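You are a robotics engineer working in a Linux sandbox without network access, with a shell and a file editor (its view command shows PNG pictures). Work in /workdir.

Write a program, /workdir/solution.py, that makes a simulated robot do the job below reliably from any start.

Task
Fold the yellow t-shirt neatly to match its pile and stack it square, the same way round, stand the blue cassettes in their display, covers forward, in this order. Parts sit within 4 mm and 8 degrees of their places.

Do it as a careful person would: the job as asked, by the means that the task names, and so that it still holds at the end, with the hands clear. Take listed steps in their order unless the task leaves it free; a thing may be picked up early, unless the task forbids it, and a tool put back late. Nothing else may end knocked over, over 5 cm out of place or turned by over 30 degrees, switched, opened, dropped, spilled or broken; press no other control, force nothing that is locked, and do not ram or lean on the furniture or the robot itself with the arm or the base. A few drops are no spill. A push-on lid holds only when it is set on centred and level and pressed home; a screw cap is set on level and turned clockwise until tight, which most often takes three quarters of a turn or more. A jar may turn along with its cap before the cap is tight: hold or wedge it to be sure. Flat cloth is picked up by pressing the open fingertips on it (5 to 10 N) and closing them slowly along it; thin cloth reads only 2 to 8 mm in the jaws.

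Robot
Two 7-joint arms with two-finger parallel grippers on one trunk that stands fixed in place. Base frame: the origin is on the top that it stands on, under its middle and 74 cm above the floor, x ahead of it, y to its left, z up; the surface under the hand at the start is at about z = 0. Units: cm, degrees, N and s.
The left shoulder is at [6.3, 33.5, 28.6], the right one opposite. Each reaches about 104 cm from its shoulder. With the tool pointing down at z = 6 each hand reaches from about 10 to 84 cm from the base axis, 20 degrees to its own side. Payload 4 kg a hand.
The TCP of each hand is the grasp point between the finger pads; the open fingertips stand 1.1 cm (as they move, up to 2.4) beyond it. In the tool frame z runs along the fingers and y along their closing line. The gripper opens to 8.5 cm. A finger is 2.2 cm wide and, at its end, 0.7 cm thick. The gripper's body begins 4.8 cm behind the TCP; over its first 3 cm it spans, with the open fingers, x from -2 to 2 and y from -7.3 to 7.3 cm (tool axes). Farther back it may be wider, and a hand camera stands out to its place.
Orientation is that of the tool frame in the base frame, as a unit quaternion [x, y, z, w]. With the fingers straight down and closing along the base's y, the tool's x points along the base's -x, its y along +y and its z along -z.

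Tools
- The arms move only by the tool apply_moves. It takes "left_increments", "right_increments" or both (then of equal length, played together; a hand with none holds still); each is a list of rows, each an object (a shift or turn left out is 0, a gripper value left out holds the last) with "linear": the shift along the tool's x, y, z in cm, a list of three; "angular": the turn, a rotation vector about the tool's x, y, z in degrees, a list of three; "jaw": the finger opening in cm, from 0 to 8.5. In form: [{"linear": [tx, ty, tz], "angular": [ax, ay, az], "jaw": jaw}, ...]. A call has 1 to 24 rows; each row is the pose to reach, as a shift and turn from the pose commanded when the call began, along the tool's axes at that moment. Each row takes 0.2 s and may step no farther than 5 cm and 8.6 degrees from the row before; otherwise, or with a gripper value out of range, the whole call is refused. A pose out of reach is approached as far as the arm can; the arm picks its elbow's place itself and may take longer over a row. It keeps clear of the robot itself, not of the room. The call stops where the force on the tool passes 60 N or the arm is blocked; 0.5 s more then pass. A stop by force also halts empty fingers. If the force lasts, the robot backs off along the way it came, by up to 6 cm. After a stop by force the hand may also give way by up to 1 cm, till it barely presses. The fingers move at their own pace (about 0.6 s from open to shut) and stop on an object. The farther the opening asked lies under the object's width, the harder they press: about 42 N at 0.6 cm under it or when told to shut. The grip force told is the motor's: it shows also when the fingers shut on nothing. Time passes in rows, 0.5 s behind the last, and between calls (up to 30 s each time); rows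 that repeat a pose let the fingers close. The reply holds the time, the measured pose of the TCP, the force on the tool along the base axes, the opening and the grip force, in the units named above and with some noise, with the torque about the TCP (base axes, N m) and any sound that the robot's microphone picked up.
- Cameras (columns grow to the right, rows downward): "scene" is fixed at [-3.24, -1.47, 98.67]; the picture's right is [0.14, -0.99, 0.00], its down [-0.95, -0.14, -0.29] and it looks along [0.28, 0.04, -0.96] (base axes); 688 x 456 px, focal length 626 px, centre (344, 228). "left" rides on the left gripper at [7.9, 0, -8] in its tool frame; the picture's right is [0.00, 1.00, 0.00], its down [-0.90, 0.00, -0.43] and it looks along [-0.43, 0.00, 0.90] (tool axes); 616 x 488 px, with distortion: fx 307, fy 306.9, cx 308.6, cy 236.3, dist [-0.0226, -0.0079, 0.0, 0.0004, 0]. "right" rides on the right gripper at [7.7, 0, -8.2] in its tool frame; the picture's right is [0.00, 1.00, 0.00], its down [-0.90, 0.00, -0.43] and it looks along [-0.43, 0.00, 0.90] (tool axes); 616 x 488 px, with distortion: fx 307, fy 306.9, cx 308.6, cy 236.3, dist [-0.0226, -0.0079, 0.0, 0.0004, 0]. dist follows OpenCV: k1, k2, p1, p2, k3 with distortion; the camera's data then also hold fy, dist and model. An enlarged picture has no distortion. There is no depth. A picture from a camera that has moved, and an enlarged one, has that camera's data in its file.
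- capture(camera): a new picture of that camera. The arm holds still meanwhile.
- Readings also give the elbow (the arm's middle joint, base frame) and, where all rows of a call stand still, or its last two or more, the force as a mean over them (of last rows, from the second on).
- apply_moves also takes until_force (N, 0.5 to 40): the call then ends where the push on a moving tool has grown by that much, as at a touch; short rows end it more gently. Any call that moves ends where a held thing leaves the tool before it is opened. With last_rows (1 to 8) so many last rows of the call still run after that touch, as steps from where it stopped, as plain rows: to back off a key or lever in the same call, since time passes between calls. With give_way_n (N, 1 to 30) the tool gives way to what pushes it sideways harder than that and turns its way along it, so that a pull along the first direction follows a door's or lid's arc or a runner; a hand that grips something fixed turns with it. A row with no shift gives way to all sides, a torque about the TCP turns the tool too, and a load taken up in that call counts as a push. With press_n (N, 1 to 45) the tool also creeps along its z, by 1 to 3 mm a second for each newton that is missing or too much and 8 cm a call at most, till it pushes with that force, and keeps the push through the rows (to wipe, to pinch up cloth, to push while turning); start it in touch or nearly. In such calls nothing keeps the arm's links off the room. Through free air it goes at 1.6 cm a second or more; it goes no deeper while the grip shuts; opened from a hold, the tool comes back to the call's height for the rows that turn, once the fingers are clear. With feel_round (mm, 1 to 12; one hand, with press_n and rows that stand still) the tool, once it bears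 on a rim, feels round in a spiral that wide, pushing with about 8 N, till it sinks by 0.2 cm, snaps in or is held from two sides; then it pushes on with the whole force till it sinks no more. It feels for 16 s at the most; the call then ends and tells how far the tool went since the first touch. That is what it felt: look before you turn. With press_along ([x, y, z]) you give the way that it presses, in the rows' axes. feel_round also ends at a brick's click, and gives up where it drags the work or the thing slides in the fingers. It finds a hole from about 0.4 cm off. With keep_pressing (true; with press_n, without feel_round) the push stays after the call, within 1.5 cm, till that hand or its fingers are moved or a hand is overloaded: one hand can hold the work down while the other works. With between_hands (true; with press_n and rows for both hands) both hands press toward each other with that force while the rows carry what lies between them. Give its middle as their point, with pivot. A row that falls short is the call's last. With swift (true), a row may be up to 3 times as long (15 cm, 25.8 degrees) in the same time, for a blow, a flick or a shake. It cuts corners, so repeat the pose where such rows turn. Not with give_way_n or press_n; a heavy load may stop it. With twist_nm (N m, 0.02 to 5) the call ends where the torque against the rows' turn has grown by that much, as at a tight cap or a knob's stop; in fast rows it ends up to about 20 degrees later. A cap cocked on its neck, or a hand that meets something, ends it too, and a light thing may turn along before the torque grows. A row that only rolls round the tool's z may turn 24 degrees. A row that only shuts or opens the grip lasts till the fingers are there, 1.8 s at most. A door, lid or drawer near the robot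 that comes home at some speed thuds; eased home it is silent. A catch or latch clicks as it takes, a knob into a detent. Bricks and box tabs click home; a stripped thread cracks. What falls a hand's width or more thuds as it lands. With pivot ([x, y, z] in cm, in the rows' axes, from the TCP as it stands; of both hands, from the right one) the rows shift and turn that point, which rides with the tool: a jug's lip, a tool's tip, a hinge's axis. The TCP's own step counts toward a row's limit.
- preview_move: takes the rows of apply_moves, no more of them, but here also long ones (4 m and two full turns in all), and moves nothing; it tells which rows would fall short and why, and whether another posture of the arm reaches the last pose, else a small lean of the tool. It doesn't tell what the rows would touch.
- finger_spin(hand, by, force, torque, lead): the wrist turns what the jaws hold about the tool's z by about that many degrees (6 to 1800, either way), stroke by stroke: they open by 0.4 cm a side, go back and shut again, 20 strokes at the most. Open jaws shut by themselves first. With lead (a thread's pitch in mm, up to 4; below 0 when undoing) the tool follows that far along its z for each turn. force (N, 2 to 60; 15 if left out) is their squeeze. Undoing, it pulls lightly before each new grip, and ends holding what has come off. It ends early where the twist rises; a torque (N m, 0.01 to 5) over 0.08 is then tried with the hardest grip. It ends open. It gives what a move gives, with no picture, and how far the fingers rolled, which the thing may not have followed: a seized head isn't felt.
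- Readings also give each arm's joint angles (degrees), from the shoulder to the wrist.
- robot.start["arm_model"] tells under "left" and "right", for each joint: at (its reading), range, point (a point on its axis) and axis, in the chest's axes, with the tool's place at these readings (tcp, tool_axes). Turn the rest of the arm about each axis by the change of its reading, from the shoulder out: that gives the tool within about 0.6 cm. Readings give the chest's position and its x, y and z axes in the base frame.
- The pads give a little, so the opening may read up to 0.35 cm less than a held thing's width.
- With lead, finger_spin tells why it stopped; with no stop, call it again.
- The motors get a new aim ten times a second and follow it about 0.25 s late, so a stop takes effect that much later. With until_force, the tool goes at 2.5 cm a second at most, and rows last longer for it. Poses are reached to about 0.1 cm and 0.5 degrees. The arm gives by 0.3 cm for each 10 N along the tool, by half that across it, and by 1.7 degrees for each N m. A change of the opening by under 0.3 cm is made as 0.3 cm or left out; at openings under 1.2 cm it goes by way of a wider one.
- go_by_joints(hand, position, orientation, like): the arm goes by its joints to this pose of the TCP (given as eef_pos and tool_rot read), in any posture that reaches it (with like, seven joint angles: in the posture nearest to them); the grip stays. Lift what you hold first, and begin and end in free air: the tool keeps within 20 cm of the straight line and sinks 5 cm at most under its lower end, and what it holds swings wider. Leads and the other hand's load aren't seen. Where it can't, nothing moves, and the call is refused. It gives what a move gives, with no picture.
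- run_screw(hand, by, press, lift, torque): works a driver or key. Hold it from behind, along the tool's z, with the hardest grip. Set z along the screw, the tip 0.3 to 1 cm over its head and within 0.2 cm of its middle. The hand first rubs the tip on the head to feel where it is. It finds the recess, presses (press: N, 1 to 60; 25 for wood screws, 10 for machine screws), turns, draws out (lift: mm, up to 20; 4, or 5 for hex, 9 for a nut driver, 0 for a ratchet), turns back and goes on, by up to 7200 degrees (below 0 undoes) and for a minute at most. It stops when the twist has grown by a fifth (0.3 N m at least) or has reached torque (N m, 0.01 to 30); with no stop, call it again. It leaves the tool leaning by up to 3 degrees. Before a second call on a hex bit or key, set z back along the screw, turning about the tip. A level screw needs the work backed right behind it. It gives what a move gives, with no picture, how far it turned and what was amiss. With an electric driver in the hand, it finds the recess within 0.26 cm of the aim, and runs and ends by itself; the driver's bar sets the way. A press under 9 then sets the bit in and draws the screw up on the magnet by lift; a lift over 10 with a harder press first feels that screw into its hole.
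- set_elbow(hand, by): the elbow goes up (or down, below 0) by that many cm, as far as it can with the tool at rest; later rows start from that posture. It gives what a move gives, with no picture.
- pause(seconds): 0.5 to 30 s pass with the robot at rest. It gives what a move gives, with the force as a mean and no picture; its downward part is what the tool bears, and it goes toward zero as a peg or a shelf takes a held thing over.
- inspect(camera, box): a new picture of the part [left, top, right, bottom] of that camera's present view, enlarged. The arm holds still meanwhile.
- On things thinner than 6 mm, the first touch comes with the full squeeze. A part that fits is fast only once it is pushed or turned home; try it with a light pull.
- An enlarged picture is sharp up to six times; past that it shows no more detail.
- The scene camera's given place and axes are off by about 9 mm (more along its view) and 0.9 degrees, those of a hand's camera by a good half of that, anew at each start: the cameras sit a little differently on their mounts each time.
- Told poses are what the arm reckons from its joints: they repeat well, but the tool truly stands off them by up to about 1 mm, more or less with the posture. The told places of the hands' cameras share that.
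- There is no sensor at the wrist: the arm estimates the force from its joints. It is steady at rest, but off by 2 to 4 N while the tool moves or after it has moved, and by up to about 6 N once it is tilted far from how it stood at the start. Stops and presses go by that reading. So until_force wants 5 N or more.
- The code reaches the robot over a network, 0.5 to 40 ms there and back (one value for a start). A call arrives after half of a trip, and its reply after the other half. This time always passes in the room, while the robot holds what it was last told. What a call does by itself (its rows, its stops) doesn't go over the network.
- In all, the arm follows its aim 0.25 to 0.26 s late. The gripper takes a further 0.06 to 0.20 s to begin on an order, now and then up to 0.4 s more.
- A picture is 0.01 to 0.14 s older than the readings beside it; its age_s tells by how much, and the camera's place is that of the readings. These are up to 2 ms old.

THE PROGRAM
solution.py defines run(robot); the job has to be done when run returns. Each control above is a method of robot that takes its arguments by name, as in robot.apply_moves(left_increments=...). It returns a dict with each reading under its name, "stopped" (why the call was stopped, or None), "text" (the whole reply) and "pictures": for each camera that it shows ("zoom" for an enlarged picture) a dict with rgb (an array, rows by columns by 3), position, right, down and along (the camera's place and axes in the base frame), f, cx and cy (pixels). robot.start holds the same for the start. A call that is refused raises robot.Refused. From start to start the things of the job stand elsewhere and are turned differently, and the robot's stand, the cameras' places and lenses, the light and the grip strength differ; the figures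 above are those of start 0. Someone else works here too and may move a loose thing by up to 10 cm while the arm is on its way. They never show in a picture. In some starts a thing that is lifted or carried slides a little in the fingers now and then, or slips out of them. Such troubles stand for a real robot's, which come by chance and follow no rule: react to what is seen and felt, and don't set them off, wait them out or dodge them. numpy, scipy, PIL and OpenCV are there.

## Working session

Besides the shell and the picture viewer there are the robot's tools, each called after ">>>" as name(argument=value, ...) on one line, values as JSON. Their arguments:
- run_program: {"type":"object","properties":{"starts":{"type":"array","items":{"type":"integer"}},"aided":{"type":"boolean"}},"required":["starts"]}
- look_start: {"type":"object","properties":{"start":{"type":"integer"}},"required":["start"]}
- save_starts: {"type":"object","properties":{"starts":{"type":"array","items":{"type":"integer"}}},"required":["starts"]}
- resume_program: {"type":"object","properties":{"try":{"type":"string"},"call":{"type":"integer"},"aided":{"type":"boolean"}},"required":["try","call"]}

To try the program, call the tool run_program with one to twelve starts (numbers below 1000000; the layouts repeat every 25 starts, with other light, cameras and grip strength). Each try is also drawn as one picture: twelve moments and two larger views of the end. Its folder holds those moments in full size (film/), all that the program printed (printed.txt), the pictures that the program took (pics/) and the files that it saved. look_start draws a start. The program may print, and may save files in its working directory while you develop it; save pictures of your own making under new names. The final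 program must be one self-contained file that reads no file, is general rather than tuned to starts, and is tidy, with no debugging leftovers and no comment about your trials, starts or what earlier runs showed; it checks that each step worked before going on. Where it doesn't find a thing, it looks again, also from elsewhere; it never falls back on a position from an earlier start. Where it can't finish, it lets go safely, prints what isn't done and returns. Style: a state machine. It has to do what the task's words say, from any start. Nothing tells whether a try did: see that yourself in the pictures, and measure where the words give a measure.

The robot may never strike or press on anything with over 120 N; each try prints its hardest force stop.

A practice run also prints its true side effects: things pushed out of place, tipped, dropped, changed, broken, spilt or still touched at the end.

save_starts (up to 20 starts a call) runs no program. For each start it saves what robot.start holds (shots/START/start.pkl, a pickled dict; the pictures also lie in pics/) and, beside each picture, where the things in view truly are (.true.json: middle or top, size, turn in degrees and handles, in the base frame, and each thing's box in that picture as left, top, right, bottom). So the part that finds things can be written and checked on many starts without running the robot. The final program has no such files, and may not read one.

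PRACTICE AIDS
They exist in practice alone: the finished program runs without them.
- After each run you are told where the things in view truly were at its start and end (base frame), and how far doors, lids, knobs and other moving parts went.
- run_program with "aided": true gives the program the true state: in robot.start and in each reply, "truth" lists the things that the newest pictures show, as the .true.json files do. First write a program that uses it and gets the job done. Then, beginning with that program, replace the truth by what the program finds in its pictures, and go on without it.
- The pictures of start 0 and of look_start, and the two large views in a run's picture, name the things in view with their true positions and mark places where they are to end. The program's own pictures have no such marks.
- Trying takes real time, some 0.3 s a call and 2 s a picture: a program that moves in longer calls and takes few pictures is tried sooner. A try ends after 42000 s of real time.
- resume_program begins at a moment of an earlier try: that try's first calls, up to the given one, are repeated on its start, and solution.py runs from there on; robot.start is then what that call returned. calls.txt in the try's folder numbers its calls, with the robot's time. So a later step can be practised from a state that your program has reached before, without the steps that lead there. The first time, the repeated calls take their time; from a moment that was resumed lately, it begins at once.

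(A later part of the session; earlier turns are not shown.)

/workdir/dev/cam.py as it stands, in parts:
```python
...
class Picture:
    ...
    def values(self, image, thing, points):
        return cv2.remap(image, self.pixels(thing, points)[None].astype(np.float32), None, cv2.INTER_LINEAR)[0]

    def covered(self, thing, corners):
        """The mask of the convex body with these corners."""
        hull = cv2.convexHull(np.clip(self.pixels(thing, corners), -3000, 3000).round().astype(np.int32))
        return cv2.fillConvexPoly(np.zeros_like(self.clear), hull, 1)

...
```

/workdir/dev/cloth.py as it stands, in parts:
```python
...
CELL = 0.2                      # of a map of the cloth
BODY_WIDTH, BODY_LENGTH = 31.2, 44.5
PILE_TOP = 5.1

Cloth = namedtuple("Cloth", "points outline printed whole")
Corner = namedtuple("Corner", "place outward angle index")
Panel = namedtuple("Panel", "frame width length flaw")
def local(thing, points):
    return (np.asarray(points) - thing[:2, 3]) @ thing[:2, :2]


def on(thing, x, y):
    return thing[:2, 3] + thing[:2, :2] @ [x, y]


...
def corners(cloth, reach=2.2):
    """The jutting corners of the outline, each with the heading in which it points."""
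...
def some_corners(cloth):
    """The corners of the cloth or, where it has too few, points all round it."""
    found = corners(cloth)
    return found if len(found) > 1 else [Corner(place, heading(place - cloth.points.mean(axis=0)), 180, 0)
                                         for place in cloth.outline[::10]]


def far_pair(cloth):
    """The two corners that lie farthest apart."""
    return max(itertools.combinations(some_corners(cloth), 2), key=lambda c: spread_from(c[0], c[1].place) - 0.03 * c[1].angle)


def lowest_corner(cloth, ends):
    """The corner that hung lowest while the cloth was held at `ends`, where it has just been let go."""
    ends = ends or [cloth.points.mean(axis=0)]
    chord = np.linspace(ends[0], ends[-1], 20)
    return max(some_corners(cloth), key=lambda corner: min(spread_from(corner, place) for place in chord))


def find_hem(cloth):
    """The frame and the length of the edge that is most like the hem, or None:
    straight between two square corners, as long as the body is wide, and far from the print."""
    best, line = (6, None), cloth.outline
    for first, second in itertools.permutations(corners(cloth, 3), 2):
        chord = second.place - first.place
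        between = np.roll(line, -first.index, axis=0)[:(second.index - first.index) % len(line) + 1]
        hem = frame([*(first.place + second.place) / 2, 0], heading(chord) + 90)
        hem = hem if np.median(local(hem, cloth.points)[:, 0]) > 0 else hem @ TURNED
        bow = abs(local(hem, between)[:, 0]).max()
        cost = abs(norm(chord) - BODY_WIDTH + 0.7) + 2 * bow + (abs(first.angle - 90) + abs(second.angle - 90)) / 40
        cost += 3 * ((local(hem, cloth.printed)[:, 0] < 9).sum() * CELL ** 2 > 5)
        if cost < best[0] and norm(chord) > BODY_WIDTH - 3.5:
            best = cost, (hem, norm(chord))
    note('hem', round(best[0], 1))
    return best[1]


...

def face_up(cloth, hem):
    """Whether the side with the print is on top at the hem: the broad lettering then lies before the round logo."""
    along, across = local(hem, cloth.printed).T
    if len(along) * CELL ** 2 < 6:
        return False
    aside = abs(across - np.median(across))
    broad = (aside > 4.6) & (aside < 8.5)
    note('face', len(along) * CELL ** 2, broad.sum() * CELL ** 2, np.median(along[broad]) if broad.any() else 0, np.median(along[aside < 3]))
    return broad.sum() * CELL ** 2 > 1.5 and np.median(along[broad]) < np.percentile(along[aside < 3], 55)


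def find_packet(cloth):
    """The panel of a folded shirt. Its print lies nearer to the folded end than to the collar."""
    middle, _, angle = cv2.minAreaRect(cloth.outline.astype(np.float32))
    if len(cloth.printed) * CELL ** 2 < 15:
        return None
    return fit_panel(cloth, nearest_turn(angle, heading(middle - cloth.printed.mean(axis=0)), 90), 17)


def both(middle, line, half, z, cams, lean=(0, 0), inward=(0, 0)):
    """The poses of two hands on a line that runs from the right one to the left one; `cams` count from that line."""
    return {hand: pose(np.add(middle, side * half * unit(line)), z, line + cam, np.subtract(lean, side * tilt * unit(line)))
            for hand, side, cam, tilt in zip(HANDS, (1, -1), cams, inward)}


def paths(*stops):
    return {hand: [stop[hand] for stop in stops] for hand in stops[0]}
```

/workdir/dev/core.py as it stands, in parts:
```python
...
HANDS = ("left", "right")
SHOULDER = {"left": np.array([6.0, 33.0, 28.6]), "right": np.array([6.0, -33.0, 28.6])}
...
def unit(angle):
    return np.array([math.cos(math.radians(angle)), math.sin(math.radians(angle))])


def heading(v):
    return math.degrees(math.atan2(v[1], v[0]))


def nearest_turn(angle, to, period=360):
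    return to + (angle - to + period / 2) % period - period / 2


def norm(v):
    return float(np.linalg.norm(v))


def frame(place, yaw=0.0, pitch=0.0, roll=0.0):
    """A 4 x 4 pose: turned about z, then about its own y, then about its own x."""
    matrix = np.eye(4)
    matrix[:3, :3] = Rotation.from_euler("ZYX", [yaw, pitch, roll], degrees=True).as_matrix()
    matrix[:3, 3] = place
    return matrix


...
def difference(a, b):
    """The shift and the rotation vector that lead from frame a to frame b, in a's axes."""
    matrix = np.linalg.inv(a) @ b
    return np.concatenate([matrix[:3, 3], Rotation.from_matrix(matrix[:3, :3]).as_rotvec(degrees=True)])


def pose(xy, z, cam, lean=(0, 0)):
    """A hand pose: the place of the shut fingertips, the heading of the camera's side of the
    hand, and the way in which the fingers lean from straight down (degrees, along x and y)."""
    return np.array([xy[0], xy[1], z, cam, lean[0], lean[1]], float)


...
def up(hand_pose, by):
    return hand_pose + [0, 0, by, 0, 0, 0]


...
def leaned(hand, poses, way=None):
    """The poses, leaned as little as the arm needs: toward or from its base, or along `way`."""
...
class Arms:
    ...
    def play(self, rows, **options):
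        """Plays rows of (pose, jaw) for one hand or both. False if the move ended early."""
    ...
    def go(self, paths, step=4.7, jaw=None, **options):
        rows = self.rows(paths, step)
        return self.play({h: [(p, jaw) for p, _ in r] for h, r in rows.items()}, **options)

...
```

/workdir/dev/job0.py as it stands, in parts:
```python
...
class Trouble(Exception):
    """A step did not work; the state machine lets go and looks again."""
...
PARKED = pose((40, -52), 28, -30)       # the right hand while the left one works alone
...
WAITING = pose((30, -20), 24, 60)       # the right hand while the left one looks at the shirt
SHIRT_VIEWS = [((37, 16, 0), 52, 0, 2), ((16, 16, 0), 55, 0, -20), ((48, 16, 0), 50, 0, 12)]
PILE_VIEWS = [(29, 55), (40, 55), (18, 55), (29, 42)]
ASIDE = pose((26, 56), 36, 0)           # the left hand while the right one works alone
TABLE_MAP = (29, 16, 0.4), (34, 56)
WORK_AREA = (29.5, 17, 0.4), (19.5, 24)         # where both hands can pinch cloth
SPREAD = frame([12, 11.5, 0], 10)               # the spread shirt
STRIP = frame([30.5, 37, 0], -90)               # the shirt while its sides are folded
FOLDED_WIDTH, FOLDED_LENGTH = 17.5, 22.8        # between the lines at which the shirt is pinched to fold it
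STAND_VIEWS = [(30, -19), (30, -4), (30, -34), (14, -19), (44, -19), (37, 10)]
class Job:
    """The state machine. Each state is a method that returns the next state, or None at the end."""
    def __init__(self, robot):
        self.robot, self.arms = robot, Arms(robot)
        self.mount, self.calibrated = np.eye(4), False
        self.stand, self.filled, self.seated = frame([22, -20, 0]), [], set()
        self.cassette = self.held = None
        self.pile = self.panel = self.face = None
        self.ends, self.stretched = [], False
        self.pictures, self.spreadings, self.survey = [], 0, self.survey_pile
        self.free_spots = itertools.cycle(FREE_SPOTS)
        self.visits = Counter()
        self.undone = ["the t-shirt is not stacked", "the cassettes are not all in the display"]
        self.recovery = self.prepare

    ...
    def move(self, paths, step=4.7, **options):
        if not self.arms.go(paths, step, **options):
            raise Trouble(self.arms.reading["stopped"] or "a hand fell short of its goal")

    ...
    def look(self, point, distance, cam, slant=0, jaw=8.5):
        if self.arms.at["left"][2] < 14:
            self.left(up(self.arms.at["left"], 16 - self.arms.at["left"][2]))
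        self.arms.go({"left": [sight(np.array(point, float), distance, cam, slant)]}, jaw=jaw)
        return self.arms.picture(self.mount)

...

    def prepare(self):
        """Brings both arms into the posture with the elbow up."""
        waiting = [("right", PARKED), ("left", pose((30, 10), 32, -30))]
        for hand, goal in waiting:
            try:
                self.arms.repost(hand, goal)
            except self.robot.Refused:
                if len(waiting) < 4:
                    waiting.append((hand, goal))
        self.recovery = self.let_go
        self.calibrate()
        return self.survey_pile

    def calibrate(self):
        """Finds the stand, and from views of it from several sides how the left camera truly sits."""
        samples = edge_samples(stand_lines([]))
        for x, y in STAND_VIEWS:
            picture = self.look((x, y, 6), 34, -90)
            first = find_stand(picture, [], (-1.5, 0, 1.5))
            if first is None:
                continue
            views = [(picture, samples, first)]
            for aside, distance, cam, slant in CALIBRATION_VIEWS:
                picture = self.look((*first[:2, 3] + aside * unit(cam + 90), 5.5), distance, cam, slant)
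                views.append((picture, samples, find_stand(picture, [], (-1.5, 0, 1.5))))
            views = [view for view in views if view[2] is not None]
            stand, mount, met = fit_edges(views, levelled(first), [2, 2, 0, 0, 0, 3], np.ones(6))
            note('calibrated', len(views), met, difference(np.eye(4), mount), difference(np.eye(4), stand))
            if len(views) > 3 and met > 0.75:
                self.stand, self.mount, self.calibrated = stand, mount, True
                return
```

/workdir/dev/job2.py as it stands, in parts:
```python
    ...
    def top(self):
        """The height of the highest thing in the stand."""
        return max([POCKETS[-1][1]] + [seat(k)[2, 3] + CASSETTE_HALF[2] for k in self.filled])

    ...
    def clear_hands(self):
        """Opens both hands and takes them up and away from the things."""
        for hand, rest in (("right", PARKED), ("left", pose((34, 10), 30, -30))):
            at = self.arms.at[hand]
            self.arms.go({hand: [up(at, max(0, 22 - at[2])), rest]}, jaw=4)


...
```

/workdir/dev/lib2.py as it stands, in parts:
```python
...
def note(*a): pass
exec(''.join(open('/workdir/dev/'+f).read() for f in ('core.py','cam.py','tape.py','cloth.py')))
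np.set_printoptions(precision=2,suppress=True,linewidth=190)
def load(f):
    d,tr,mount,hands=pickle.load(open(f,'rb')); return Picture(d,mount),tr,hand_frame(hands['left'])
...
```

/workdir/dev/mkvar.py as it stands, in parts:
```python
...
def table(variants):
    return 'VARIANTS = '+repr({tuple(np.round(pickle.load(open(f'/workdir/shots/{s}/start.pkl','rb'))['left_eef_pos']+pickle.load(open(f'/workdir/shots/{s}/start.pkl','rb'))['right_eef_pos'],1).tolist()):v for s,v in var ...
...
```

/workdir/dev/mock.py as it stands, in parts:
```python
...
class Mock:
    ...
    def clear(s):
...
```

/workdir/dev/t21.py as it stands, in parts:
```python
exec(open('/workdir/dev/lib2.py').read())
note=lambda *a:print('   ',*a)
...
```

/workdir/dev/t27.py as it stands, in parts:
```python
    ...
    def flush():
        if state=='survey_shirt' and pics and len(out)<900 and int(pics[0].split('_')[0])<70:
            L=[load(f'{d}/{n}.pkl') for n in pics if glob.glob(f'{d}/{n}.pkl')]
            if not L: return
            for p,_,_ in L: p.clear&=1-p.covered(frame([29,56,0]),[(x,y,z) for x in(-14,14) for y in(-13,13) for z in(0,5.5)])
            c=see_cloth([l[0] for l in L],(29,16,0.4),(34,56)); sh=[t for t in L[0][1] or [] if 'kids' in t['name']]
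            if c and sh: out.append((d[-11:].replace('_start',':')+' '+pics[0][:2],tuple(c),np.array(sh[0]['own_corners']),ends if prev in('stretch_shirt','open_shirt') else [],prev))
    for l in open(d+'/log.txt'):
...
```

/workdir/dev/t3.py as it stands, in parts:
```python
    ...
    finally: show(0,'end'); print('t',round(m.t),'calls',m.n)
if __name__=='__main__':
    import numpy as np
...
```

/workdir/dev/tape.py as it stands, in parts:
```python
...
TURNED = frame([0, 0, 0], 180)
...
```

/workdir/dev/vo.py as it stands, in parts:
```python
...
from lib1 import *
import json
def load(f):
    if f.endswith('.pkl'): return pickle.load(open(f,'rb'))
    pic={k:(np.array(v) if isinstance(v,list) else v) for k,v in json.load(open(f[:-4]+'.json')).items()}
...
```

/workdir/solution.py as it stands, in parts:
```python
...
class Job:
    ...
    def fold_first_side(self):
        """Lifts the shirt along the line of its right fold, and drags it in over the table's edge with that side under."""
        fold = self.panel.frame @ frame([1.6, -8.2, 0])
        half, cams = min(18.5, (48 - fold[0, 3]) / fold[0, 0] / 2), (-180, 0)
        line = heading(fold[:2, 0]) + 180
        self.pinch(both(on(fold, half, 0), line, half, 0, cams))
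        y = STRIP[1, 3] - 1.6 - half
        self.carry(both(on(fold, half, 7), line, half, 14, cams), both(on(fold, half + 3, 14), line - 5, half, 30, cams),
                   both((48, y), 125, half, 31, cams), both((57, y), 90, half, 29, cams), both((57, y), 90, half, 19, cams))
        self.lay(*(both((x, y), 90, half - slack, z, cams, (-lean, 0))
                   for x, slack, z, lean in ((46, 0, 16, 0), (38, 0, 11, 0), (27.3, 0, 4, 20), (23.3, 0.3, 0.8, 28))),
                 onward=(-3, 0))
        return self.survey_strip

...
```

```bash
cd /workdir/dev; cp job1.py job1_020.py; cp cloth.py cloth_020.py; cp job0.py job0_020.py
python3 - <<'E'
import re
s=open('cloth.py').read()
a=s.index('def find_hem'); b=s.index('def face_up')
s=s[:a]+'''def area(points):
    return len(points) * CELL ** 2


def within(thing, points, begin, end, half):
    """Those of the points that lie in a box along the x of a frame."""
    along, across = local(thing, points).T
    return points[(begin < along) & (along < end) & (abs(across) < half)]


def find_hem(cloth, ends):
    """The panel of the edge that is most like the hem, or None: straight between two square corners, as long as the
    body is wide, with plain cloth behind it, and opposite the `ends` at which the shirt has just been let go."""
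    best, line = (6.2, None), cloth.outline
    for first, second in itertools.permutations(corners(cloth, 3), 2):
        width = norm(second.place - first.place)
        between = np.roll(line, -first.index, axis=0)[:(second.index - first.index) % len(line) + 1]
        hem = frame([*(first.place + second.place) / 2, 0], heading(second.place - first.place) + 90)
        hem = hem if np.median(local(hem, cloth.points)[:, 0]) > 0 else hem @ TURNED
        bow = local(hem, between)[:, 0]
        cost = abs(width - BODY_WIDTH + 0.9) + 2 * bow.max() - 1.2 * bow.min()
        cost += (abs(first.angle - 90) + abs(second.angle - 90)) / 40 + 20 * (1 - area(within(hem, cloth.points, 2, 14, 13)) / 312)
        cost += 3 * (area(within(hem, cloth.printed, 0, 9, 16)) > 5)
        if len(ends) == 2:
            cost += max(0, abs(heading(local(hem, np.mean(ends, axis=0)))) - 15) / 6
        if cost < best[0]:
            best = cost, Panel(hem, width, 0, 0)
    note('hem', round(best[0], 1))
    return best[1]


def sides(cloth, axes, stations):
    """How far the cloth reaches to the right and to the left at these places along the x of a frame."""
    along, across = local(axes, cloth.points).T
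    return np.array([[pick(across[abs(along - station) < CELL]) for station in np.clip(stations, along.min(), along.max())]
                     for pick in (np.min, np.max)])


def fit_panel(cloth, yaw, reach):
    """The part of the cloth that has two straight sides for `reach` from the end at which it begins along yaw.
    Its flaw is the most that these sides stray from two parallel lines."""
    for _ in range(3):
        axes = frame([0, 0, 0], yaw)
        along, across = local(axes, cloth.points).T
        edges = sides(cloth, axes, np.percentile(along, 0.5) + np.arange(3, reach))
        half = edges.shape[1] // 2
        yaw += math.degrees(math.atan(np.mean(np.median(edges[:, half:2 * half] - edges[:, :half], axis=1)) / half))
    right, left = np.median(edges, axis=1)
    middle = (left + right) / 2
    end = np.median([along[abs(across - middle - k * (left - right) / 12) < CELL].min(initial=99) for k in range(-5, 6)])
    return Panel(axes @ frame([end, middle, 0]), left - right + CELL, along.max() - end + CELL,
                 abs(edges - [[right], [left]]).max())


'''+s[b:]
s=s.replace('''def both(''','''def fold_line(hem_end, shoulder_end):
    """The frame midway between the ends of a fold, with x toward the shoulder, and half their distance."""
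    return frame([*(hem_end + shoulder_end) / 2, 0], heading(shoulder_end - hem_end)), norm(shoulder_end - hem_end) / 2


def both(''')
s=s.replace('''    if len(along) * CELL ** 2 < 6:
        return False''','''    if area(along) < 6:
        return False''').replace('''    note('face', len(along) * CELL ** 2, broad.sum() * CELL ** 2, np.median(along[broad]) if broad.any() else 0, np.median(along[aside < 3]))
    return broad.sum() * CELL ** 2 > 1.5 and''','''    note('face', area(along), area(along[broad]), np.median(along[broad]) if broad.any() else 0, np.median(along[aside < 3]))
    return area(along[broad]) > 1.5 and''').replace("if len(cloth.printed) * CELL ** 2 < 15:","if area(cloth.printed) < 15:")
s=s.replace("PILE_TOP = 5.1\n","PILE_TOP = 5.1\nLAYERS = {1: 0.07, 2: 0.26, 4: 0.58}    # the least that the jaws read with so many layers pinched\n")
open('cloth.py','w').write(s)

s=open('job0.py').read()
s=s.replace("FOLDED_WIDTH, FOLDED_LENGTH = 17.5, 22.8        # between the lines at which the shirt is pinched to fold it",
"FOLDED_WIDTH, FOLDED_LENGTH = 17.5, 22.2        # between the folds; a packet settles a little larger\nLAST_X = 49.3                   # the farthest that fingers can press on the table")
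s=s.replace("self.pile = self.panel = self.face = None","self.pile = self.cloth = self.panel = self.face = None")
s=s.replace("self.ends, self.stretched = [], False","self.ends, self.diagonal, self.by_cuffs = [], False, False")
s=s.replace("self.mount, self.calibrated = np.eye(4), False","self.mount = np.eye(4)").replace("self.stand, self.mount, self.calibrated = stand, mount, True","self.stand, self.mount = stand, mount")
s=s.replace('''    def prepare(self):
        """Brings both arms into the posture with the elbow up."""
''','''    def square_up(self):
        """Brings both arms into the posture with the elbow up."""
''').replace('''        self.recovery = self.let_go
        self.calibrate()
''','''
    def prepare(self):
        self.square_up()
        self.calibrate()
        self.recovery = self.let_go
''')
open('job0.py','w').write(s)
E
cat > job1.py <<'E'
    # ---- handling cloth

    def holds_cloth(self, hand):
        return LAYERS[1] < self.arms.width(hand) < 2.2

    def half_span(self):
        return norm(self.arms.at["left"][:2] - self.arms.at["right"][:2]) / 2

    def check_hold(self, hands):
        if not all(self.holds_cloth(hand) for hand in hands):
            raise Trouble("a hand does not hold the cloth")

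    def pinch(self, goals, opening=4, layers=1):
        """Presses the open fingertips on the cloth and shuts them along it. A hand that catches too few layers
        tries again, wider. Returns how deep a pleat the fingers have gathered."""
        goals = {hand: leaned(hand, goal, unit(goal[3]))[0] for hand, goal in goals.items()}
        self.move({hand: [up(self.arms.at[hand], max(0, 18 - self.arms.at[hand][2])), up(goal, 17), up(goal, 2.1 - 0.135 * opening)]
                   for hand, goal in goals.items()}, jaw=opening)
        short = list(goals)
        for jaw, force in ((opening, 7), (opening + 0.8, 9.5), (opening + 1.4, 6)):
            if jaw > opening:
                self.arms.play({hand: [(up(goals[hand], 2.1 - 0.135 * jaw), jaw)] * 4 for hand in short})
            jaws = [None] * 7 + list(np.arange(jaw - 1.1, 0.5, -1.05)) + [0, 0]
            self.arms.play({hand: [(self.arms.at[hand], width) for width in jaws] for hand in short}, press_n=force)
            if layers > 1:
                self.arms.play({hand: [(up(goals[hand], 1.2), 0)] * 2 for hand in short})
            note('layers', layers, jaw, [self.arms.width(hand) for hand in goals])
            short = [hand for hand in short if not LAYERS[layers] < self.arms.width(hand) < 2.2]
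            if not short:
                break
        self.check_hold(goals)
        return jaw / 2

    def carry(self, *stops, **options):
        self.move(paths(*stops), **options)
        self.check_hold(stops[0])

    def tauten(self, middle, line, half, z, cams):
        """Draws the hands apart till the cloth is taut, at most to `half` from their middle. Returns the half span."""
        taut = not self.arms.go(paths(both(middle, line, half, z, cams)), 0.3, until_force=5)
        self.check_hold(HANDS)
        note('span', 2 * self.half_span(), taut)
        return self.half_span() - 0.7 * taut

    def lay(self, *stops, step=3.6, onward=(0, 0)):
        """Trails the cloth along the stops and lets go at the last one.
        The open fingers go `onward` as they rise, which brushes the pinched edge flat."""
        rows = self.arms.rows(paths(*stops), step)
        ends = {hand: row[-1][0] for hand, row in rows.items()}
        brushed = {hand: end + [*onward, 1.5, 0, 0, 0] for hand, end in ends.items()}
        away = self.arms.rows({hand: [stop, up(stop, 6)] for hand, stop in brushed.items()}, [1.8, 3.5], ends)
        if not self.arms.play({hand: rows[hand] + [(end, None), (end, 2.5)] + away[hand] for hand, end in ends.items()}):
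            raise Trouble(self.arms.reading["stopped"] or "a hand fell short of its goal")

    def withdraw(self):
        """Takes the right hand out of the view, while the left one rises."""
        left, right = (self.arms.at[hand] for hand in HANDS)
        self.arms.go({"left": [up(left, max(0, 22 - left[2])), pose(0.5 * (left[:2] + (34, 24)), max(left[2], 34), left[3] / 2)],
                      "right": [up(right, max(0, 20 - right[2])), WAITING]}, jaw=4)

    def trailing(self, hand, end):
        """The stops at which one hand lets the shirt hang free, and then trails it out with its lowest corner last."""
        at = self.arms.at[hand]
        return [{hand: stop} for stop in (up(at, max(0, 40 - at[2])), pose((46, 33), 56, -20), pose(end[:2], end[2], -35))]

    def lay_out(self, hand):
        """Lays the shirt that hangs from one hand out on the table."""
        self.ends, self.diagonal, self.survey = [], False, self.survey_shirt
        self.lay(*self.trailing(hand, (21, 5, 4)))
        self.ends = [self.arms.at[hand][:2]]

    def see_shirt(self, extent=TABLE_MAP):
        """Maps the shirt on the table, from as many views as that takes."""
        pictures, cloth = [], None
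        pile = [(x, y, z) for x in (-1.5, self.pile.length + 1.5) for y in (-11, 11) for z in (0, PILE_TOP + 0.5)]
        for view in SHIRT_VIEWS:
            picture = self.look(*view)
            picture.clear &= 1 - picture.covered(self.pile.frame, pile)
            pictures.append(picture)
            cloth = see_cloth(pictures, *extent)
            if cloth and cloth.whole:
                break
        if cloth is None:
            raise Trouble("the t-shirt is not to be seen")
        self.pictures, self.cloth = pictures, cloth
        return cloth

    def see_pile(self, height):
        """Maps the pile from straight above its middle."""
        for place in ([] if self.pile is None else [on(self.pile.frame, self.pile.length / 2, 0)]) + PILE_VIEWS:
            for _ in range(3):
                cloth = see_cloth([self.look((*place, height), 48, 0)], (*place, height), (20, 18))
                if cloth is None:
                    break
                middle = (cloth.outline.min(axis=0) + cloth.outline.max(axis=0)) / 2
                if cloth.whole and norm(middle - place) < 4 and find_packet(cloth):
                    return cloth
                place = middle
        raise Trouble("the pile is not to be seen")

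    def let_go(self):
        """After a trouble: lays down what is still held, and looks again."""
        holding = [hand for hand in HANDS if self.holds_cloth(hand) and self.arms.at[hand][2] > 4][-1:]
        for hand, aside in (("right", PARKED), ("left", ASIDE)):
            if hand not in holding:
                at = self.arms.at[hand]
                self.arms.play({hand: [(at, 4)] * 2})
                self.arms.go({hand: [up(at, max(0, 20 - at[2])), aside]})
        for hand in holding:
            self.lay_out(hand)
        return self.survey

    # ---- the t-shirt

    def survey_pile(self):
        self.pile = find_packet(self.see_pile(PILE_TOP - 1.5))
        note('pile', difference(np.eye(4), self.pile.frame)[[0, 1, 5]], np.array(self.pile[1:]))
        return self.survey_shirt

    def survey_shirt(self):
        """Sees how far the shirt is spread, and picks the step that takes it further."""
        self.survey = self.survey_shirt
        self.withdraw()
        cloth = self.see_shirt()
        self.panel = body = fit_panel(cloth, heading(SPREAD[:2, 0]), 21)
        note('body', difference(np.eye(4), body.frame)[[0, 1, 5]], np.array(body[1:]), area(within(body.frame, cloth.printed, 18, 37, 10)))
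        if (abs(body.width - BODY_WIDTH) < 2 and body.flaw < 1.5 and body.length > BODY_LENGTH - 2.5
                and (abs(difference(SPREAD, body.frame)) < [5, 7, 1, 1, 1, 20]).all()):
            self.face = area(within(body.frame, cloth.printed, 18, 37, 10)) > 20
            if self.face:
                return self.fold_first_side
        else:
            self.panel = find_hem(cloth, self.ends)
            self.face = self.panel and face_up(cloth, self.panel.frame)
        if self.panel and self.spreadings < 3:
            note('panel', self.face, difference(np.eye(4), self.panel.frame)[[0, 1, 5]], self.panel.width)
            if self.hem_grips(self.face):
                return self.spread_shirt
            if self.hem_grips(not self.face):
                return self.turn_shirt
        return self.open_shirt

    def open_shirt(self):
        """Takes the shirt by two far corners. The cuffs are the corners of the heap that lie farthest apart. Failing that,
        any corner and the one that hangs lowest from it span a diagonal; and when the shirt has hung from that,
        the cuffs are the corner that hung lowest and the end farther from it."""
        cloth, fresh = see_cloth(self.pictures, *WORK_AREA), not self.visits["stretch_shirt"]
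        if cloth is None:
            raise Trouble("the t-shirt is out of reach")
        first = min(far_pair(cloth), key=lambda corner: corner.place[1]) if fresh else lowest_corner(cloth, self.ends)
        ends, diagonal = self.ends, self.diagonal
        self.ends, self.diagonal, self.by_cuffs, self.spreadings = [], False, fresh or diagonal, 0
        note('open', fresh, diagonal, first.place, ends)
        cam = nearest_turn(first.outward, -20 if first.place[1] > 0 else 90, 180)
        grips = {"right": pose(first.place - 1.7 * unit(first.outward), 0, cam)}
        if diagonal:
            end = max(ends, key=lambda place: norm(place - first.place))
            second = min(some_corners(cloth), key=lambda corner: norm(corner.place - end) + 0.03 * corner.angle)
        else:
            self.left(ASIDE)
            self.pinch(grips)
            drag = [{"right": pose(first.place, 4, cam)}, {"right": pose((38, 0), 9, -50)}]
            self.carry(*(drag if fresh else self.trailing("right", (18, 0, 28))), step=3.5)
            second, grips = lowest_corner(self.see_shirt(WORK_AREA), [self.arms.at["right"][:2]]), {}
        note('second', second.place)
        self.pinch(grips | {"left": pose(second.place - 1.7 * unit(second.outward), 0, -22)})
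        return self.stretch_shirt

    def stretch_shirt(self):
        """Stretches the shirt between the hands and lays it down: by its cuffs so that it bares its hem,
        by a diagonal so that both ends stay on the table."""
        middle, line, cams = np.array([30, 5]), 165, (-180, -180)
        self.carry({"left": up(self.arms.at["left"], 12), "right": pose((42, 0), 14, -35)},
                   both(middle, line, np.clip(self.half_span() + 2, 14, 20), 32, cams))
        half = self.tauten(middle, line, 24.3, 32, cams)
        if self.by_cuffs:
            way = [(middle + far * unit(73), span, z) for far, span, z in ((8, half, 25), (18, half - 1.5, 16), (26, 19, 8), (30, 16, 2.5))]
        else:
            way = [((31, 13), 20, 25), ((33, 22), 17, 16), ((34, 29.5), 14.5, 8), ((34, 34.5), 13, 2.5)]
        stops = [both(place, line, min(half, span), z, cams) for place, span, z in way]
        self.lay(*stops)
        self.ends, self.diagonal = [stop[:2] for stop in stops[-1].values()], not self.by_cuffs and half > 19
        return self.survey_shirt

    def hem_grips(self, face):
        """The middle, line and half span of the grips on the hem of a shirt with that face on top, such that spreading
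        it brings the print on top; None if they are out of reach."""
        hem, half = self.panel.frame, self.panel.width / 2 - 0.8
        line = nearest_turn(heading(hem[:2, 0]) + (90 if face else -90), 80)
        places = np.array([on(hem, 0.8, y) for y in np.linspace(-half, half, 60)])
        places = places[places[:, 0] < LAST_X]
        if len(places) < 50 or not -35 < line < 195 or (abs(places[:, 1] - WORK_AREA[0][1]) > WORK_AREA[1][1]).any():
            return None
        middle, half = places.mean(axis=0), norm(places[-1] - places[0]) / 2
        left, right = (norm(grip[:2] - SHOULDER["left"][:2]) for grip in both(middle, line, half, 0, (0, 0)).values())
        return (middle, line, half) if left > 7.5 and right > 18 else None

    def lift_hem(self, face):
        """Lifts the shirt by the corners of its hem and draws the hem straight. Returns its line and half span."""
        (middle, line, half), cams = self.hem_grips(face), (-180, 0)
        self.ends, self.diagonal = [], False
        self.pinch(both(middle, line, half, 0, cams))
        middle, slack = np.clip(on(self.panel.frame, 6, 0), (22, 10), (48, 24)), (BODY_WIDTH - 1 - self.panel.width) / 2
        self.carry(both(middle, line, half, 22, cams))
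        return line, self.tauten(middle, line, half + min(slack, 1.2), 22, cams) if slack > 0.4 else half

    def turn_shirt(self):
        """Lays the shirt across the table, where either hand reaches either corner of its hem."""
        (line, half), cams, across = self.lift_hem(not self.face), (-180, 0), 170
        self.carry(both((36, 20), (line + across) / 2, half, 40, cams), both((36, 31), across - 5, half, 41, cams))
        self.lay(*(both(place, across, half - slack, z, cams, (0, -lean))
                   for place, slack, z, lean in (((35, 29), 0, 29, 0), ((32.5, 10), 0, 5, 15), ((32, 5), 0.5, 0.8, 22))),
                 onward=(0, -2))
        return self.survey_shirt

    def spread_shirt(self):
        """Drags the shirt in over the table's edge by its hem, with the print on top."""
        self.spreadings += 1
        (line, half), cams, square = self.lift_hem(self.face), (-180, 0), heading(SPREAD[:2, 1])
        self.carry(both((39, 17), 0.65 * line + 0.35 * square, half, 38, cams),
                   both((45, 19), 0.3 * line + 0.7 * square, half, 42, cams),
                   *(both((x, 18), 92, half, z, cams) for x, z in ((55, 40), (58, 22))))
        self.lay(*(both(on(SPREAD, way, 0), square, half - slack, z, cams, (-lean, 0))
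                   for way, slack, z, lean in ((36, 0, 6, 0), (12, 0, 3, 0), (2, 0, 2, 22), (0, 0.5, 0.8, 26))),
                 onward=-3 * SPREAD[:2, 0])
        return self.survey_shirt

    def fold_first_side(self):
        """Lifts the shirt along the line of its right fold, and drags it in over the table's edge with that side under.
        The pleat at the shoulder settles farther out than the one at the hem, so it is pinched farther in."""
        body, cams = self.panel.frame, (-180, 0)
        shoulder = min(38.6, (LAST_X - 1 - on(body, 0, -6.8)[0]) / body[0, 0])
        fold, half = fold_line(on(body, 2.6, -7.9), on(body, shoulder, -6.8))
        line, y = heading(fold[:2, 0]) + 180, STRIP[1, 3] - 2.6 - half
        self.pinch(both(on(fold, 0, 0), line, half, 0, cams), 5, 2)
        self.carry(both(on(fold, 0, 7), line, half, 14, cams), both(on(fold, 3, 14), line - 5, half, 30, cams),
                   both((48, y), 125, half, 31, cams), both((57, y), 90, half, 29, cams), both((57, y), 90, half, 19, cams))
        self.lay(*(both((x, y), 90, half - slack, z, cams, (-lean, 0))
                   for x, slack, z, lean in ((46, 0, 16, 0), (38, 0, 11, 0), (27.3, 0, 4, 20), (23.3, 0.3, 0.8, 28))),
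                 onward=(-3, 0))
        return self.survey_strip

    def survey_strip(self):
        """Measures the shirt after a fold along its length, and picks the next fold if this one is sound."""
        self.survey = self.survey_strip
        self.withdraw()
        cloth = self.see_shirt()
        strip = fit_panel(cloth, heading(STRIP[:2, 0]), 20)
        narrow = strip.width < FOLDED_WIDTH + 3
        self.panel = strip = fit_panel(cloth, heading(STRIP[:2, 0]), 39) if narrow else strip
        right, left = np.percentile(local(strip.frame, cloth.outline)[:, 1], (0, 100)) * [-1, 1] - strip.width / 2
        note('strip', difference(np.eye(4), strip.frame)[[0, 1, 5]], np.array([*strip[1:], right, left]),
             np.median(local(strip.frame, cloth.printed), axis=0), sides(cloth, strip.frame, [3, 12, 22, 32, 38]).round(1).tolist())
        if (max(strip.flaw, right, left * narrow) > 2.5 or abs(strip.length - BODY_LENGTH) > 3
                or not FOLDED_WIDTH - 2.5 < strip.width < BODY_WIDTH - 4):
            return self.open_shirt
        return self.stack_shirt if narrow else self.fold_second_side

    def fold_second_side(self):
        """Lifts the shirt along the line of its left fold, measured from the first, and lays it back with that side under."""
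        strip, cams = self.panel.frame, (-180, 0)
        hem, shoulder = (np.median(sides(self.cloth, strip, np.arange(5) + begin)[0]) for begin in (3, 33))
        fold, half = fold_line(on(strip, 2.6, hem + FOLDED_WIDTH - 0.3), on(strip, 39, shoulder + FOLDED_WIDTH - 1.1))
        line, outward = heading(fold[:2, 0]) + 180, fold[:2, 1]
        self.pinch(both(on(fold, 0, 0), line, half, 0, cams), 5, 2)
        self.lay(*(both(on(fold, 0, way), line, half - slack, z, cams, lean * outward) for way, slack, z, lean in (
            (-4, 0, 7, 0), (-13, 0, 14, 0), (-17, 0, 14.5, 0), (-12, 0, 11.5, 0), (-5, 0, 5, 20), (0.3, 0.3, 1, 28))),
            step=3, onward=3 * outward)
        return self.survey_strip

    def stack_shirt(self):
        """Lifts the strip across its middle, so that it doubles, and lays it on the pile with the collar on top."""
        self.pile = find_packet(self.see_pile(PILE_TOP - 1.5))
        cross = self.panel.frame @ frame([self.panel.length - FOLDED_LENGTH, 0, 0])
        half, cams, inward = max(6.4, self.panel.width / 2 - 2), (-180, -180), (0, 22)
        line, pile = nearest_turn(heading(cross[:2, 0]) - 90, 180), self.pile.frame
        across, away = nearest_turn(heading(pile[:2, 0]) - 90, 90), -pile[:2, 0]
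        pleat = self.pinch(both(on(cross, 0, 0), line, half, 0, cams, inward=(0, 17)), 7, 4)
        self.carry(both(on(cross, 0, 0), line, half, 14, cams, inward=(0, 17)),
                   both(on(cross, -6, 0), line - 5, half, 30, cams, inward=(0, 17)),
                   both((28, 42), (line + across) / 2, half, 31, cams, (-12, 0), (0, 18)),
                   both(on(pile, 24.5, 0), across, half, 29, cams, -27 * away, inward))
        self.survey = self.survey_stack
        self.lay(*(both(on(pile, way, 0), across, half, PILE_TOP + z, cams, lean * away, inward) for way, z, lean in (
            (24, FOLDED_LENGTH + 1.2 - pleat, -27), (pleat + 11.2, 11.5, -3), (pleat + 3.2, 4.4, 20), (pleat + 0.4, 1.7, 30))),
            step=3, onward=(pleat + 1) * away)
        return self.survey_stack

    def survey_stack(self):
        """Checks that the stack keeps to the outline that the pile had, with the print in the middle."""
        self.withdraw()
        cloth = self.see_pile(PILE_TOP + 0.8)
        middle = self.pile.frame @ frame([self.pile.length / 2, 0, 0])
        beyond = abs(local(middle, cloth.outline)).max(axis=0) - np.array([self.pile.length, self.pile.width]) / 2
        along, across = np.median(local(middle, cloth.printed), axis=0)
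        note('stack', np.percentile(local(middle, cloth.outline), (0, 100), axis=0).T.ravel(), beyond, along, across)
        if beyond.max() > 2.7 or along > -4 or abs(across) > 2.5:
            return self.unstack_shirt
        self.undone.pop(0)
        self.square_up()
        self.recovery = self.put_down
        return self.survey_cassettes

    def unstack_shirt(self):
        """Takes the shirt off the pile again, by its shoulder."""
        self.arms.go({"right": [PARKED]})
        self.pinch({"left": pose(on(self.pile.frame, self.pile.length - 6, 5), PILE_TOP + 1.5, 0)})
        self.lay_out("left")
        return self.survey_shirt
E
cat > t22.py <<'E'
exec(open('/workdir/dev/lib2.py').read()+''.join(open('/workdir/dev/'+f).read() for f in('job0.py','job1.py','job2.py')))
from mock import Mock
LAYERS={1:0.07,2:0.07,4:0.07}
def job():
    m=Mock(0,False); J=Job(m); J.square_up(); views(J); m.bad=[]; m.n=0; m.t=0; return m,J
def rep(name,m):
    print(name,'t%.0f'%m.t,[(n,'%.1f'%w[0],w[1],'%.1f'%e[0]) for n,w,e in m.bad]); m.bad=[]; m.n=0; m.t=0
def views(J):
    J.withdraw()
    for v in SHIRT_VIEWS[:2]: J.look(*v)
if __name__=='__main__':
    C=lambda x,y,o:Corner(np.array([x,y],float),o,80,0)
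    for diag,first,second in ((False,C(25,7,-120),C(45,32,80)),(False,C(15,15,170),C(34,20,80)),(False,C(48,33,40),C(44,30,80)),(False,C(25,38,100),C(40,26,40)),(False,C(45,-5,-60),C(30,30,80)),
                                   (True,C(25,7,-120),C(47,31,60)),(True,C(41,3,-80),C(21,38,120)),(True,C(20,12,-100),C(47,31,60))):
        m,J=job(); J.visits['stretch_shirt']=2; J.diagonal=diag; J.ends=[np.array([21.,38]),np.array([47.,31])]
        see_cloth=lambda *a:1; q=[first,second]; lowest_corner=lambda *a:q.pop(0); some_corners=lambda c:[second]
        J.see_shirt=lambda a:[J.look(*v) for v in SHIRT_VIEWS]
        J.open_shirt(); rep(f'open {diag} {first.place}',m); J.stretch_shirt(); views(J); rep('   stretch',m)
    for x,y,yaw,face in ((10,10.6,10,False),(11,12,8,False),(33,7,76,True),(33,7,76,False),(36,9,76,True),(32,5,80,False),(47,15,170,True),(47,15,170,False),(25,10,40,False),(25,10,40,True),(40,10,120,True),(40,10,120,False),(30,38,-90,True),(30,38,-90,False)):
        m,J=job(); J.panel=Panel(frame([x,y,0],yaw),29,0,0); J.face=face
        st=J.spread_shirt if J.hem_grips(face) else J.turn_shirt if J.hem_grips(not face) else None
        if st: st(); views(J)
        rep(f'{x,y,yaw,face} {st and st.__name__}',m)
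    for x in (10,12.5):
        m,J=job(); J.panel=Panel(frame([x,11,0],10),31,0,0); J.fold_first_side(); views(J); rep('fold1',m)
    sides=lambda *a:np.full((2,5),-12.)
    m,J=job(); J.panel=Panel(frame([33.2,37,0],-90),24,44.5,0); J.fold_second_side(); views(J); rep(f'fold2',m)
    for c in ((26,56,77),(33,57,90),(26,53,114),(23,57,104)):
        m,J=job(); pile=Panel(frame([*c[:2],0],c[2]+90)@frame([-11.4,0,0]),18.9,22.9,0)
        J.see_pile=lambda h:J.look((*c[:2],h),48,0); find_packet=lambda c:pile
        J.panel=Panel(frame([30.2,37,0],-90),17.5,44.5,0); J.stack_shirt(); rep(f"stack {c}",m); J.withdraw(); J.look((*c[:2],5),48,0); J.unstack_shirt(); views(J); rep(f"  unstack {c}",m)
    for line,mid,half,z,cams in ((165,(30,5),24,32,(-180,-180)),(92,(58,18),14,22,(-180,0)),(100,(20,13),14,5,(-180,0)),(-10,(33,10),14,22,(-180,0)),(180,(30,16),6.5,28,(-180,-180))):
        for lost in HANDS:
            m,J=job(); J.arms.go(paths(both((32,12),line,15,34,cams),both(mid,line,half,z,cams,inward=(0,17*(half<8)))),jaw=0); m.bad=[]; m.t=0
            J.holds_cloth=lambda h:h!=lost; J.let_go(); views(J); rep(f'let_go {line} {lost}',m)
    J.clear_hands(); rep('clear',m)
E
time python3 t22.py
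```

```text
open False [25.  7.] t26 []
   stretch t17 []
open False [15. 15.] t26 []
   stretch t21 []
open False [48. 33.] t26 []
   stretch t17 []
open False [25. 38.] t27 []
   stretch t18 []
open False [45. -5.] t28 []
   stretch t18 []
open True [25.  7.] t6 []
   stretch t21 []
open True [41.  3.] t8 []
   stretch t17 []
open True [20. 12.] t8 []
   stretch t19 []
(10, 10.6, 10, False) turn_shirt t22 [(1, '-1.0', 'L.vision-R.cam', '0.0'), (2, '-1.0', 'L.vision-R.cam', '0.0'), (3, '-0.2', 'L.vision-R.cam', '0.0')]
(11, 12, 8, False) turn_shirt t22 [(1, '-1.6', 'L.vision-R.cam', '0.0'), (2, '-1.6', 'L.vision-R.cam', '0.0'), (3, '-0.9', 'L.vision-R.cam', '0.0')]
(33, 7, 76, True) spread_shirt t23 []
(33, 7, 76, False) spread_shirt t26 [(1, '-0.3', 'L.cam-R.vision', '0.0'), (2, '0.9', 'L.cam-R.cam', '0.0')]
(36, 9, 76, True) spread_shirt t23 []
(32, 5, 80, False) spread_shirt t26 [(1, '0.5', 'L.cam-R.vision', '0.0'), (2, '1.2', 'L.cam-R.cam', '0.0')]
(47, 15, 170, True) turn_shirt t22 []
(47, 15, 170, False) spread_shirt t22 []
(25, 10, 40, False) turn_shirt t21 []
(25, 10, 40, True) spread_shirt t22 []
(40, 10, 120, True) turn_shirt t25 [(6, '-0.6', 'L.cam-R.cam', '0.0'), (7, '1.4', 'L.cam-R.cam', '0.0'), (8, '1.0', 'L.cam-R.vision', '0.0')]
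(40, 10, 120, False) spread_shirt t24 [(7, '0.6', 'L.vision-R.cam', '0.0'), (8, '0.9', 'L.cam-R.cam', '0.0')]
(30, 38, -90, True) turn_shirt t22 [(1, '-1.3', 'L.cam-R.cam', '0.0'), (2, '-0.0', 'L.vision-R.cam', '0.0'), (3, '0.2', 'L.vision-R.cam', '0.0')]
(30, 38, -90, False) spread_shirt t24 [(1, '-1.3', 'L.cam-R.cam', '0.0'), (2, '-0.0', 'L.vision-R.cam', '0.0'), (3, '0.2', 'L.vision-R.cam', '0.0')]
fold1 t23 []
fold1 t23 []
fold2 t17 []
stack (26, 56, 77) t18 [(5, '-3.3', 'L.upper-R.vision', '0.0'), (6, '-3.2', 'L.base-R.fore', '0.2')]
  unstack (26, 56, 77) t30 [(1, '-5.6', 'R.upper-pole', '0.0')]
stack (33, 57, 90) t18 [(5, '1.3', 'L.cam-R.wrist', '0.0')]
  unstack (33, 57, 90) t29 []
stack (26, 53, 114) t17 []
  unstack (26, 53, 114) t28 []
stack (23, 57, 104) t18 []
  unstack (23, 57, 104) t29 []
let_go 165 left t18 []
let_go 165 right t18 []
let_go 92 left t19 []
let_go 92 right t18 []
let_go 100 left t22 []
let_go 100 right t20 []
let_go -10 left t21 []
let_go -10 right t21 []
let_go 180 left t17 []
let_go 180 right t18 []
clear t4 []
real	0m14.547s
user	0m14.500s
sys	0m0.614s
```

```bash
cd /workdir/dev; cat > t30.py <<'E'
src=open('t22.py').read(); exec(src[:src.index("if __name__")])
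for x,y,yaw,face in ((33,7,76,False),(10,10.6,10,False)):
    m,J=job(); J.panel=Panel(frame([x,y,0],yaw),29 if x>20 else 31.2,0,0); J.face=face; m.verbose=True
    print(J.hem_grips(face),J.hem_grips(not face))
    (J.spread_shirt if J.hem_grips(face) else J.turn_shirt)()
E
python3 t30.py; grep -A3 'STATE spread_shirt' ../runs/020_start17/log.txt | sed -E 's/ e\[[^]]*\]//g' | cut -c1-150
```

```text
(array([33.19,  7.78]), -14.0, 13.7) (array([33.19,  7.78]), 166.0, 13.7)
  call 1 t 4.1 rows 18 clear -0.3 L.cam-R.vision  l[41, 7, 26] q[30, 22, -7, 89, 1, 71, 111] r[22, 4, 21] q[40, 22, -34, 102, 14, 60, -76]
  call 2 t 6.4 rows 9 clear 0.9 L.cam-R.cam  l[46, 4, 4] q[27, 45, -13, 95, 14, 41, 147] r[20, 11, 4] q[58, 44, -22, 102, 24, 39, -107]
  call 3 t 9.3 rows 12 clear 5.6 L.cam-R.cam  l[46, 4, 4] q[27, 45, -13, 95, 14, 41, 147] r[20, 11, 4] q[58, 44, -22, 102, 24, 39, -107]
  call 4 t 10.8 rows 5 clear 4.2 L.upper-R.fore  l[48, 10, 24] q[18, 27, -17, 84, 8, 70, 158] r[21, 16, 24] q[57, 34, -28, 76, 16, 74, -99]
  call 5 t 11.9 rows 3 clear 3.9 L.upper-R.fore  l[48, 9, 24] q[18, 28, -17, 83, 9, 70, 158] r[21, 16, 24] q[57, 34, -28, 76, 16, 74, -100]
  call 6 t 16.0 rows 18 clear 5.1 L.cam-R.cam  l[58, 32, 24] q[5, 31, 7, 77, -4, 73, 90] r[58, 4, 24] q[23, 56, -45, 38, 36, 95, 43]
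  call 7 t 20.9 rows 22 clear 2.3 L.vision-R.cam  l[8, 24, 10] q[47, 28, 4, 141, -14, 48, 50] r[12, -3, 10] q[15, 48, -64, 119, 24, 47, 10]
None (array([10.79, 10.74]), 100.0, 14.799999999999999)
  call 1 t 3.3 rows 14 clear 0.5 L.vision-R.cam  l[8, 24, 4] q[69, 41, -12, 140, 14, 34, -15] r[13, -4, 4] q[54, 34, -29, 132, 43, 23, -19]
  call 2 t 6.2 rows 12 clear 0.5 L.vision-R.cam  l[8, 24, 4] q[69, 41, -12, 140, 14, 34, -15] r[13, -4, 4] q[54, 34, -29, 132, 43, 23, -19]
  call 3 t 7.9 rows 6 clear 1.1 L.vision-R.cam  l[20, 26, 24] q[28, -17, 1, 132, 0, 67, 53] r[25, -3, 24] q[15, 18, -55, 106, 16, 64, 24]
  call 4 t 10.8 rows 12 clear 6.2 L.cam-R.cam  l[22, 35, 43] q[7, -21, 8, 99, 3, 103, 15] r[50, 26, 43] q[42, 48, -55, 28, 48, 84, 99]
  call 5 t 15.3 rows 20 clear 5.1 L.cam-R.cam  l[18, 6, 11] q[33, 20, -27, 134, -2, 25, -47] r[46, 1, 11] q[29, 61, -47, 65, 49, 92, 95]
STATE spread_shirt
  . t 96.4 real 1247 l [45.4, 7.7, 1.4, -198.1, -0.2, 0.4] w3.96 r [17.4, 16.7, 1.4, -18.1, 0.2, 0.1] w4.0  
  . t 104.9 real 1481 l [45.6, 7.9, 0.3, -197.9, 0.3, 0.5] w0.32 r [17.5, 16.8, 0.2, -18.1, 0.5, 0.4] w0.28  
  . t 110.8 real 1631 l [57.5, 32.9, 21.5, -88.4, -0.3, -0.3] w0.32 r [58.5, 3.0, 21.5, 91.8, -0.1, -0.4] w0.24  
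--
STATE spread_shirt
  . t 218.3 real 3910 l [41.4, 4.6, 1.5, -202.7, -0.1, -0.1] w4.04 r [14.2, 15.9, 1.4, -22.3, 0.3, -0.2] w4.0  
  . t 227.5 real 4158 l [41.5, 4.6, 0.3, -202.7, 0.1, 0.1] w0.24 r [14.3, 16.0, 0.3, -22.3, 0.1, -0.0] w0.2  
  . t 232.6 real 4307 l [57.5, 32.8, 21.6, -87.7, -0.3, -0.0] w0.24 r [58.4, 2.9, 21.9, 91.8, 0.1, 0.1] w0.2  
```

```bash
cd /workdir/dev; python3 - <<'E'
import re
s=open('cloth.py').read()
s=s.replace('''def paths(''','''def face_to_face(middle, line, half, z, lean=(0, 0)):
    """Two such hands with their cameras toward each other. Close together, their wrists lean apart."""
    return both(middle, line, half, z, (-180, 0), lean, [5 * max(0, 14.5 - half)] * 2)


def paths(''').replace('''def both(middle, line, half, z, cams, lean=(0, 0), inward=(0, 0)):
    """The poses of two hands on a line that runs from the right one to the left one; `cams` count from that line."""''',
'''def both(middle, line, half, z, cams=(-180, -180), lean=(0, 0), inward=(0, 0)):
    """The poses of two hands on a line that runs from the right one to the left one; `cams` count from that line."""''')
open('cloth.py','w').write(s)
s=open('job1.py').read()
def part(a,b,f):
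    global s
    i=s.index(a); j=s.index(b); s=s[:i]+f(s[i:j])+s[j:]
part('    def hem_grips','    def survey_strip',lambda t:t.replace('both(','face_to_face(').replace(', cams,',',').replace(', cams)',')').replace('half, 0, (0, 0))','half, 0)'))
part('    def fold_second_side','    def stack_shirt',lambda t:t.replace('both(','face_to_face(').replace(', cams,',',').replace(', cams)',')'))
part('    def stretch_shirt','    def hem_grips',lambda t:t.replace(', cams)',')').replace('middle, line, cams = np.array([30, 5]), 165, (-180, -180)','middle, line = np.array([30, 5]), 165').replace('self.tauten(middle, line, 24.3, 32)','self.tauten(both(middle, line, 24.3, 32))'))
for a,b in (('(middle, line, half), cams = self.hem_grips(face), (-180, 0)','middle, line, half = self.hem_grips(face)'),
 ('self.tauten(middle, line, half + min(slack, 1.2), 22)','self.tauten(face_to_face(middle, line, half + min(slack, 1.2), 22))'),
 ('(line, half), across = self.lift_hem(not self.face), (-180, 0), 170','(line, half), across = self.lift_hem(not self.face), 170'),
 ('(line, half), square = self.lift_hem(self.face), (-180, 0), heading','(line, half), square = self.lift_hem(self.face), heading'),
 ('body, cams = self.panel.frame, (-180, 0)','body = self.panel.frame'),('strip, cams = self.panel.frame, (-180, 0)','strip = self.panel.frame'),
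 ('''    def tauten(self, middle, line, half, z, cams):
        """Draws the hands apart till the cloth is taut, at most to `half` from their middle. Returns the half span."""
        taut = not self.arms.go(paths(both(middle, line, half, z, cams)), 0.3, until_force=5)''','''    def tauten(self, stop):
        """Draws the hands apart till the cloth is taut, at most to that stop. Returns the half span."""
        taut = not self.arms.go(paths(stop), 0.3, until_force=5)'''),
 ('''        self.move({hand: [up(self.arms.at[hand], max(0, 18 - self.arms.at[hand][2])), up(goal, 17), up(goal, 2.1 - 0.135 * opening)]
                   for hand, goal in goals.items()}, jaw=opening)
''','''        clear = {hand: up(self.arms.at[hand], max(0, 18 - self.arms.at[hand][2])) for hand in goals}
        self.move({hand: [clear[hand], clear[hand] + (up(goal, 17) - clear[hand]) * [0.3, 0.3, 0.3, 0.8, 0.8, 0.8], up(goal, 17),
                          up(goal, 2.1 - 0.135 * opening)] for hand, goal in goals.items()}, jaw=opening)
''')):
    assert a in s,a; s=s.replace(a,b)
open('job1.py','w').write(s)
s=open('t22.py').read()
s=s.replace("J.panel=Panel(frame([x,y,0],yaw),29,0,0)","J.panel=Panel(frame([x,y,0],yaw),W,0,0)").replace("    for x,y,yaw,face in ((10,","    for W,(x,y,yaw,face) in itertools.product((30.5,27),((10,").replace("(30,38,-90,False)):","(30,38,-90,False))):").replace("f'{x,y,yaw,face} ","f'{W,x,y,yaw,face} ")
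s=s.replace("for c in ((26,56,77),(33,57,90),(26,53,114),(23,57,104)):","for c in PILES:").replace("LAYERS={","""import json
PILES=[(*np.round(t['centre'][:2]),round(t['yaw']),k) for k in range(25) for t in [[t for f in sorted(glob.glob(f'../shots/{k}/**/*scene*.true.json',recursive=True))[:1] for t in (lambda j:j if isinstance(j,list) else j['things'])(json.load(open(f))) if 'folded' in t['name']][-1]]]
LAYERS={""").replace("def rep(name,m):\n    print(","def rep(name,m):\n    if m.bad: print(").replace("m.bad]); m.bad=[]","m.bad])\n    m.bad=[]")
open('t22.py','w').write(s)
E
time python3 t22.py | sed 's/np.float64//g'
```

```text
Traceback (most recent call last):
  File "/workdir/dev/t22.py", line 4, in <module>
    PILES=[(*np.round(t['centre'][:2]),round(t['yaw']),k) for k in range(25) for t in [[t for f in sorted(glob.glob(f'../shots/{k}/**/*scene*.true.json',recursive=True))[:1] for t in (lambda j:j if isinstance(j,list) else j['things'])(json.load(open(f))) if 'folded' in t['name']][-1]]]
                                                                                       ~~~~~~~~~~~~~~~~~~~~~~~~~~~~~~~~~~~~~~~~~~~~~~~~~~~~~~~~~~~~~~~~~~~~~~~~~~~~~~~~~~~~~~~~~~~~~~~~~~~~~~~~~~~~~~~~~~~~~~~~~~~~~~~~~~~~~~~~~~~~~~~~~~~~~~~~~~~~~~~~~~~~~~~~~~~~~~~~~~~~~~~~~~~~~~~~~^^^^
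IndexError: list index out of range

real	0m0.619s
user	0m0.662s
sys	0m0.099s
```

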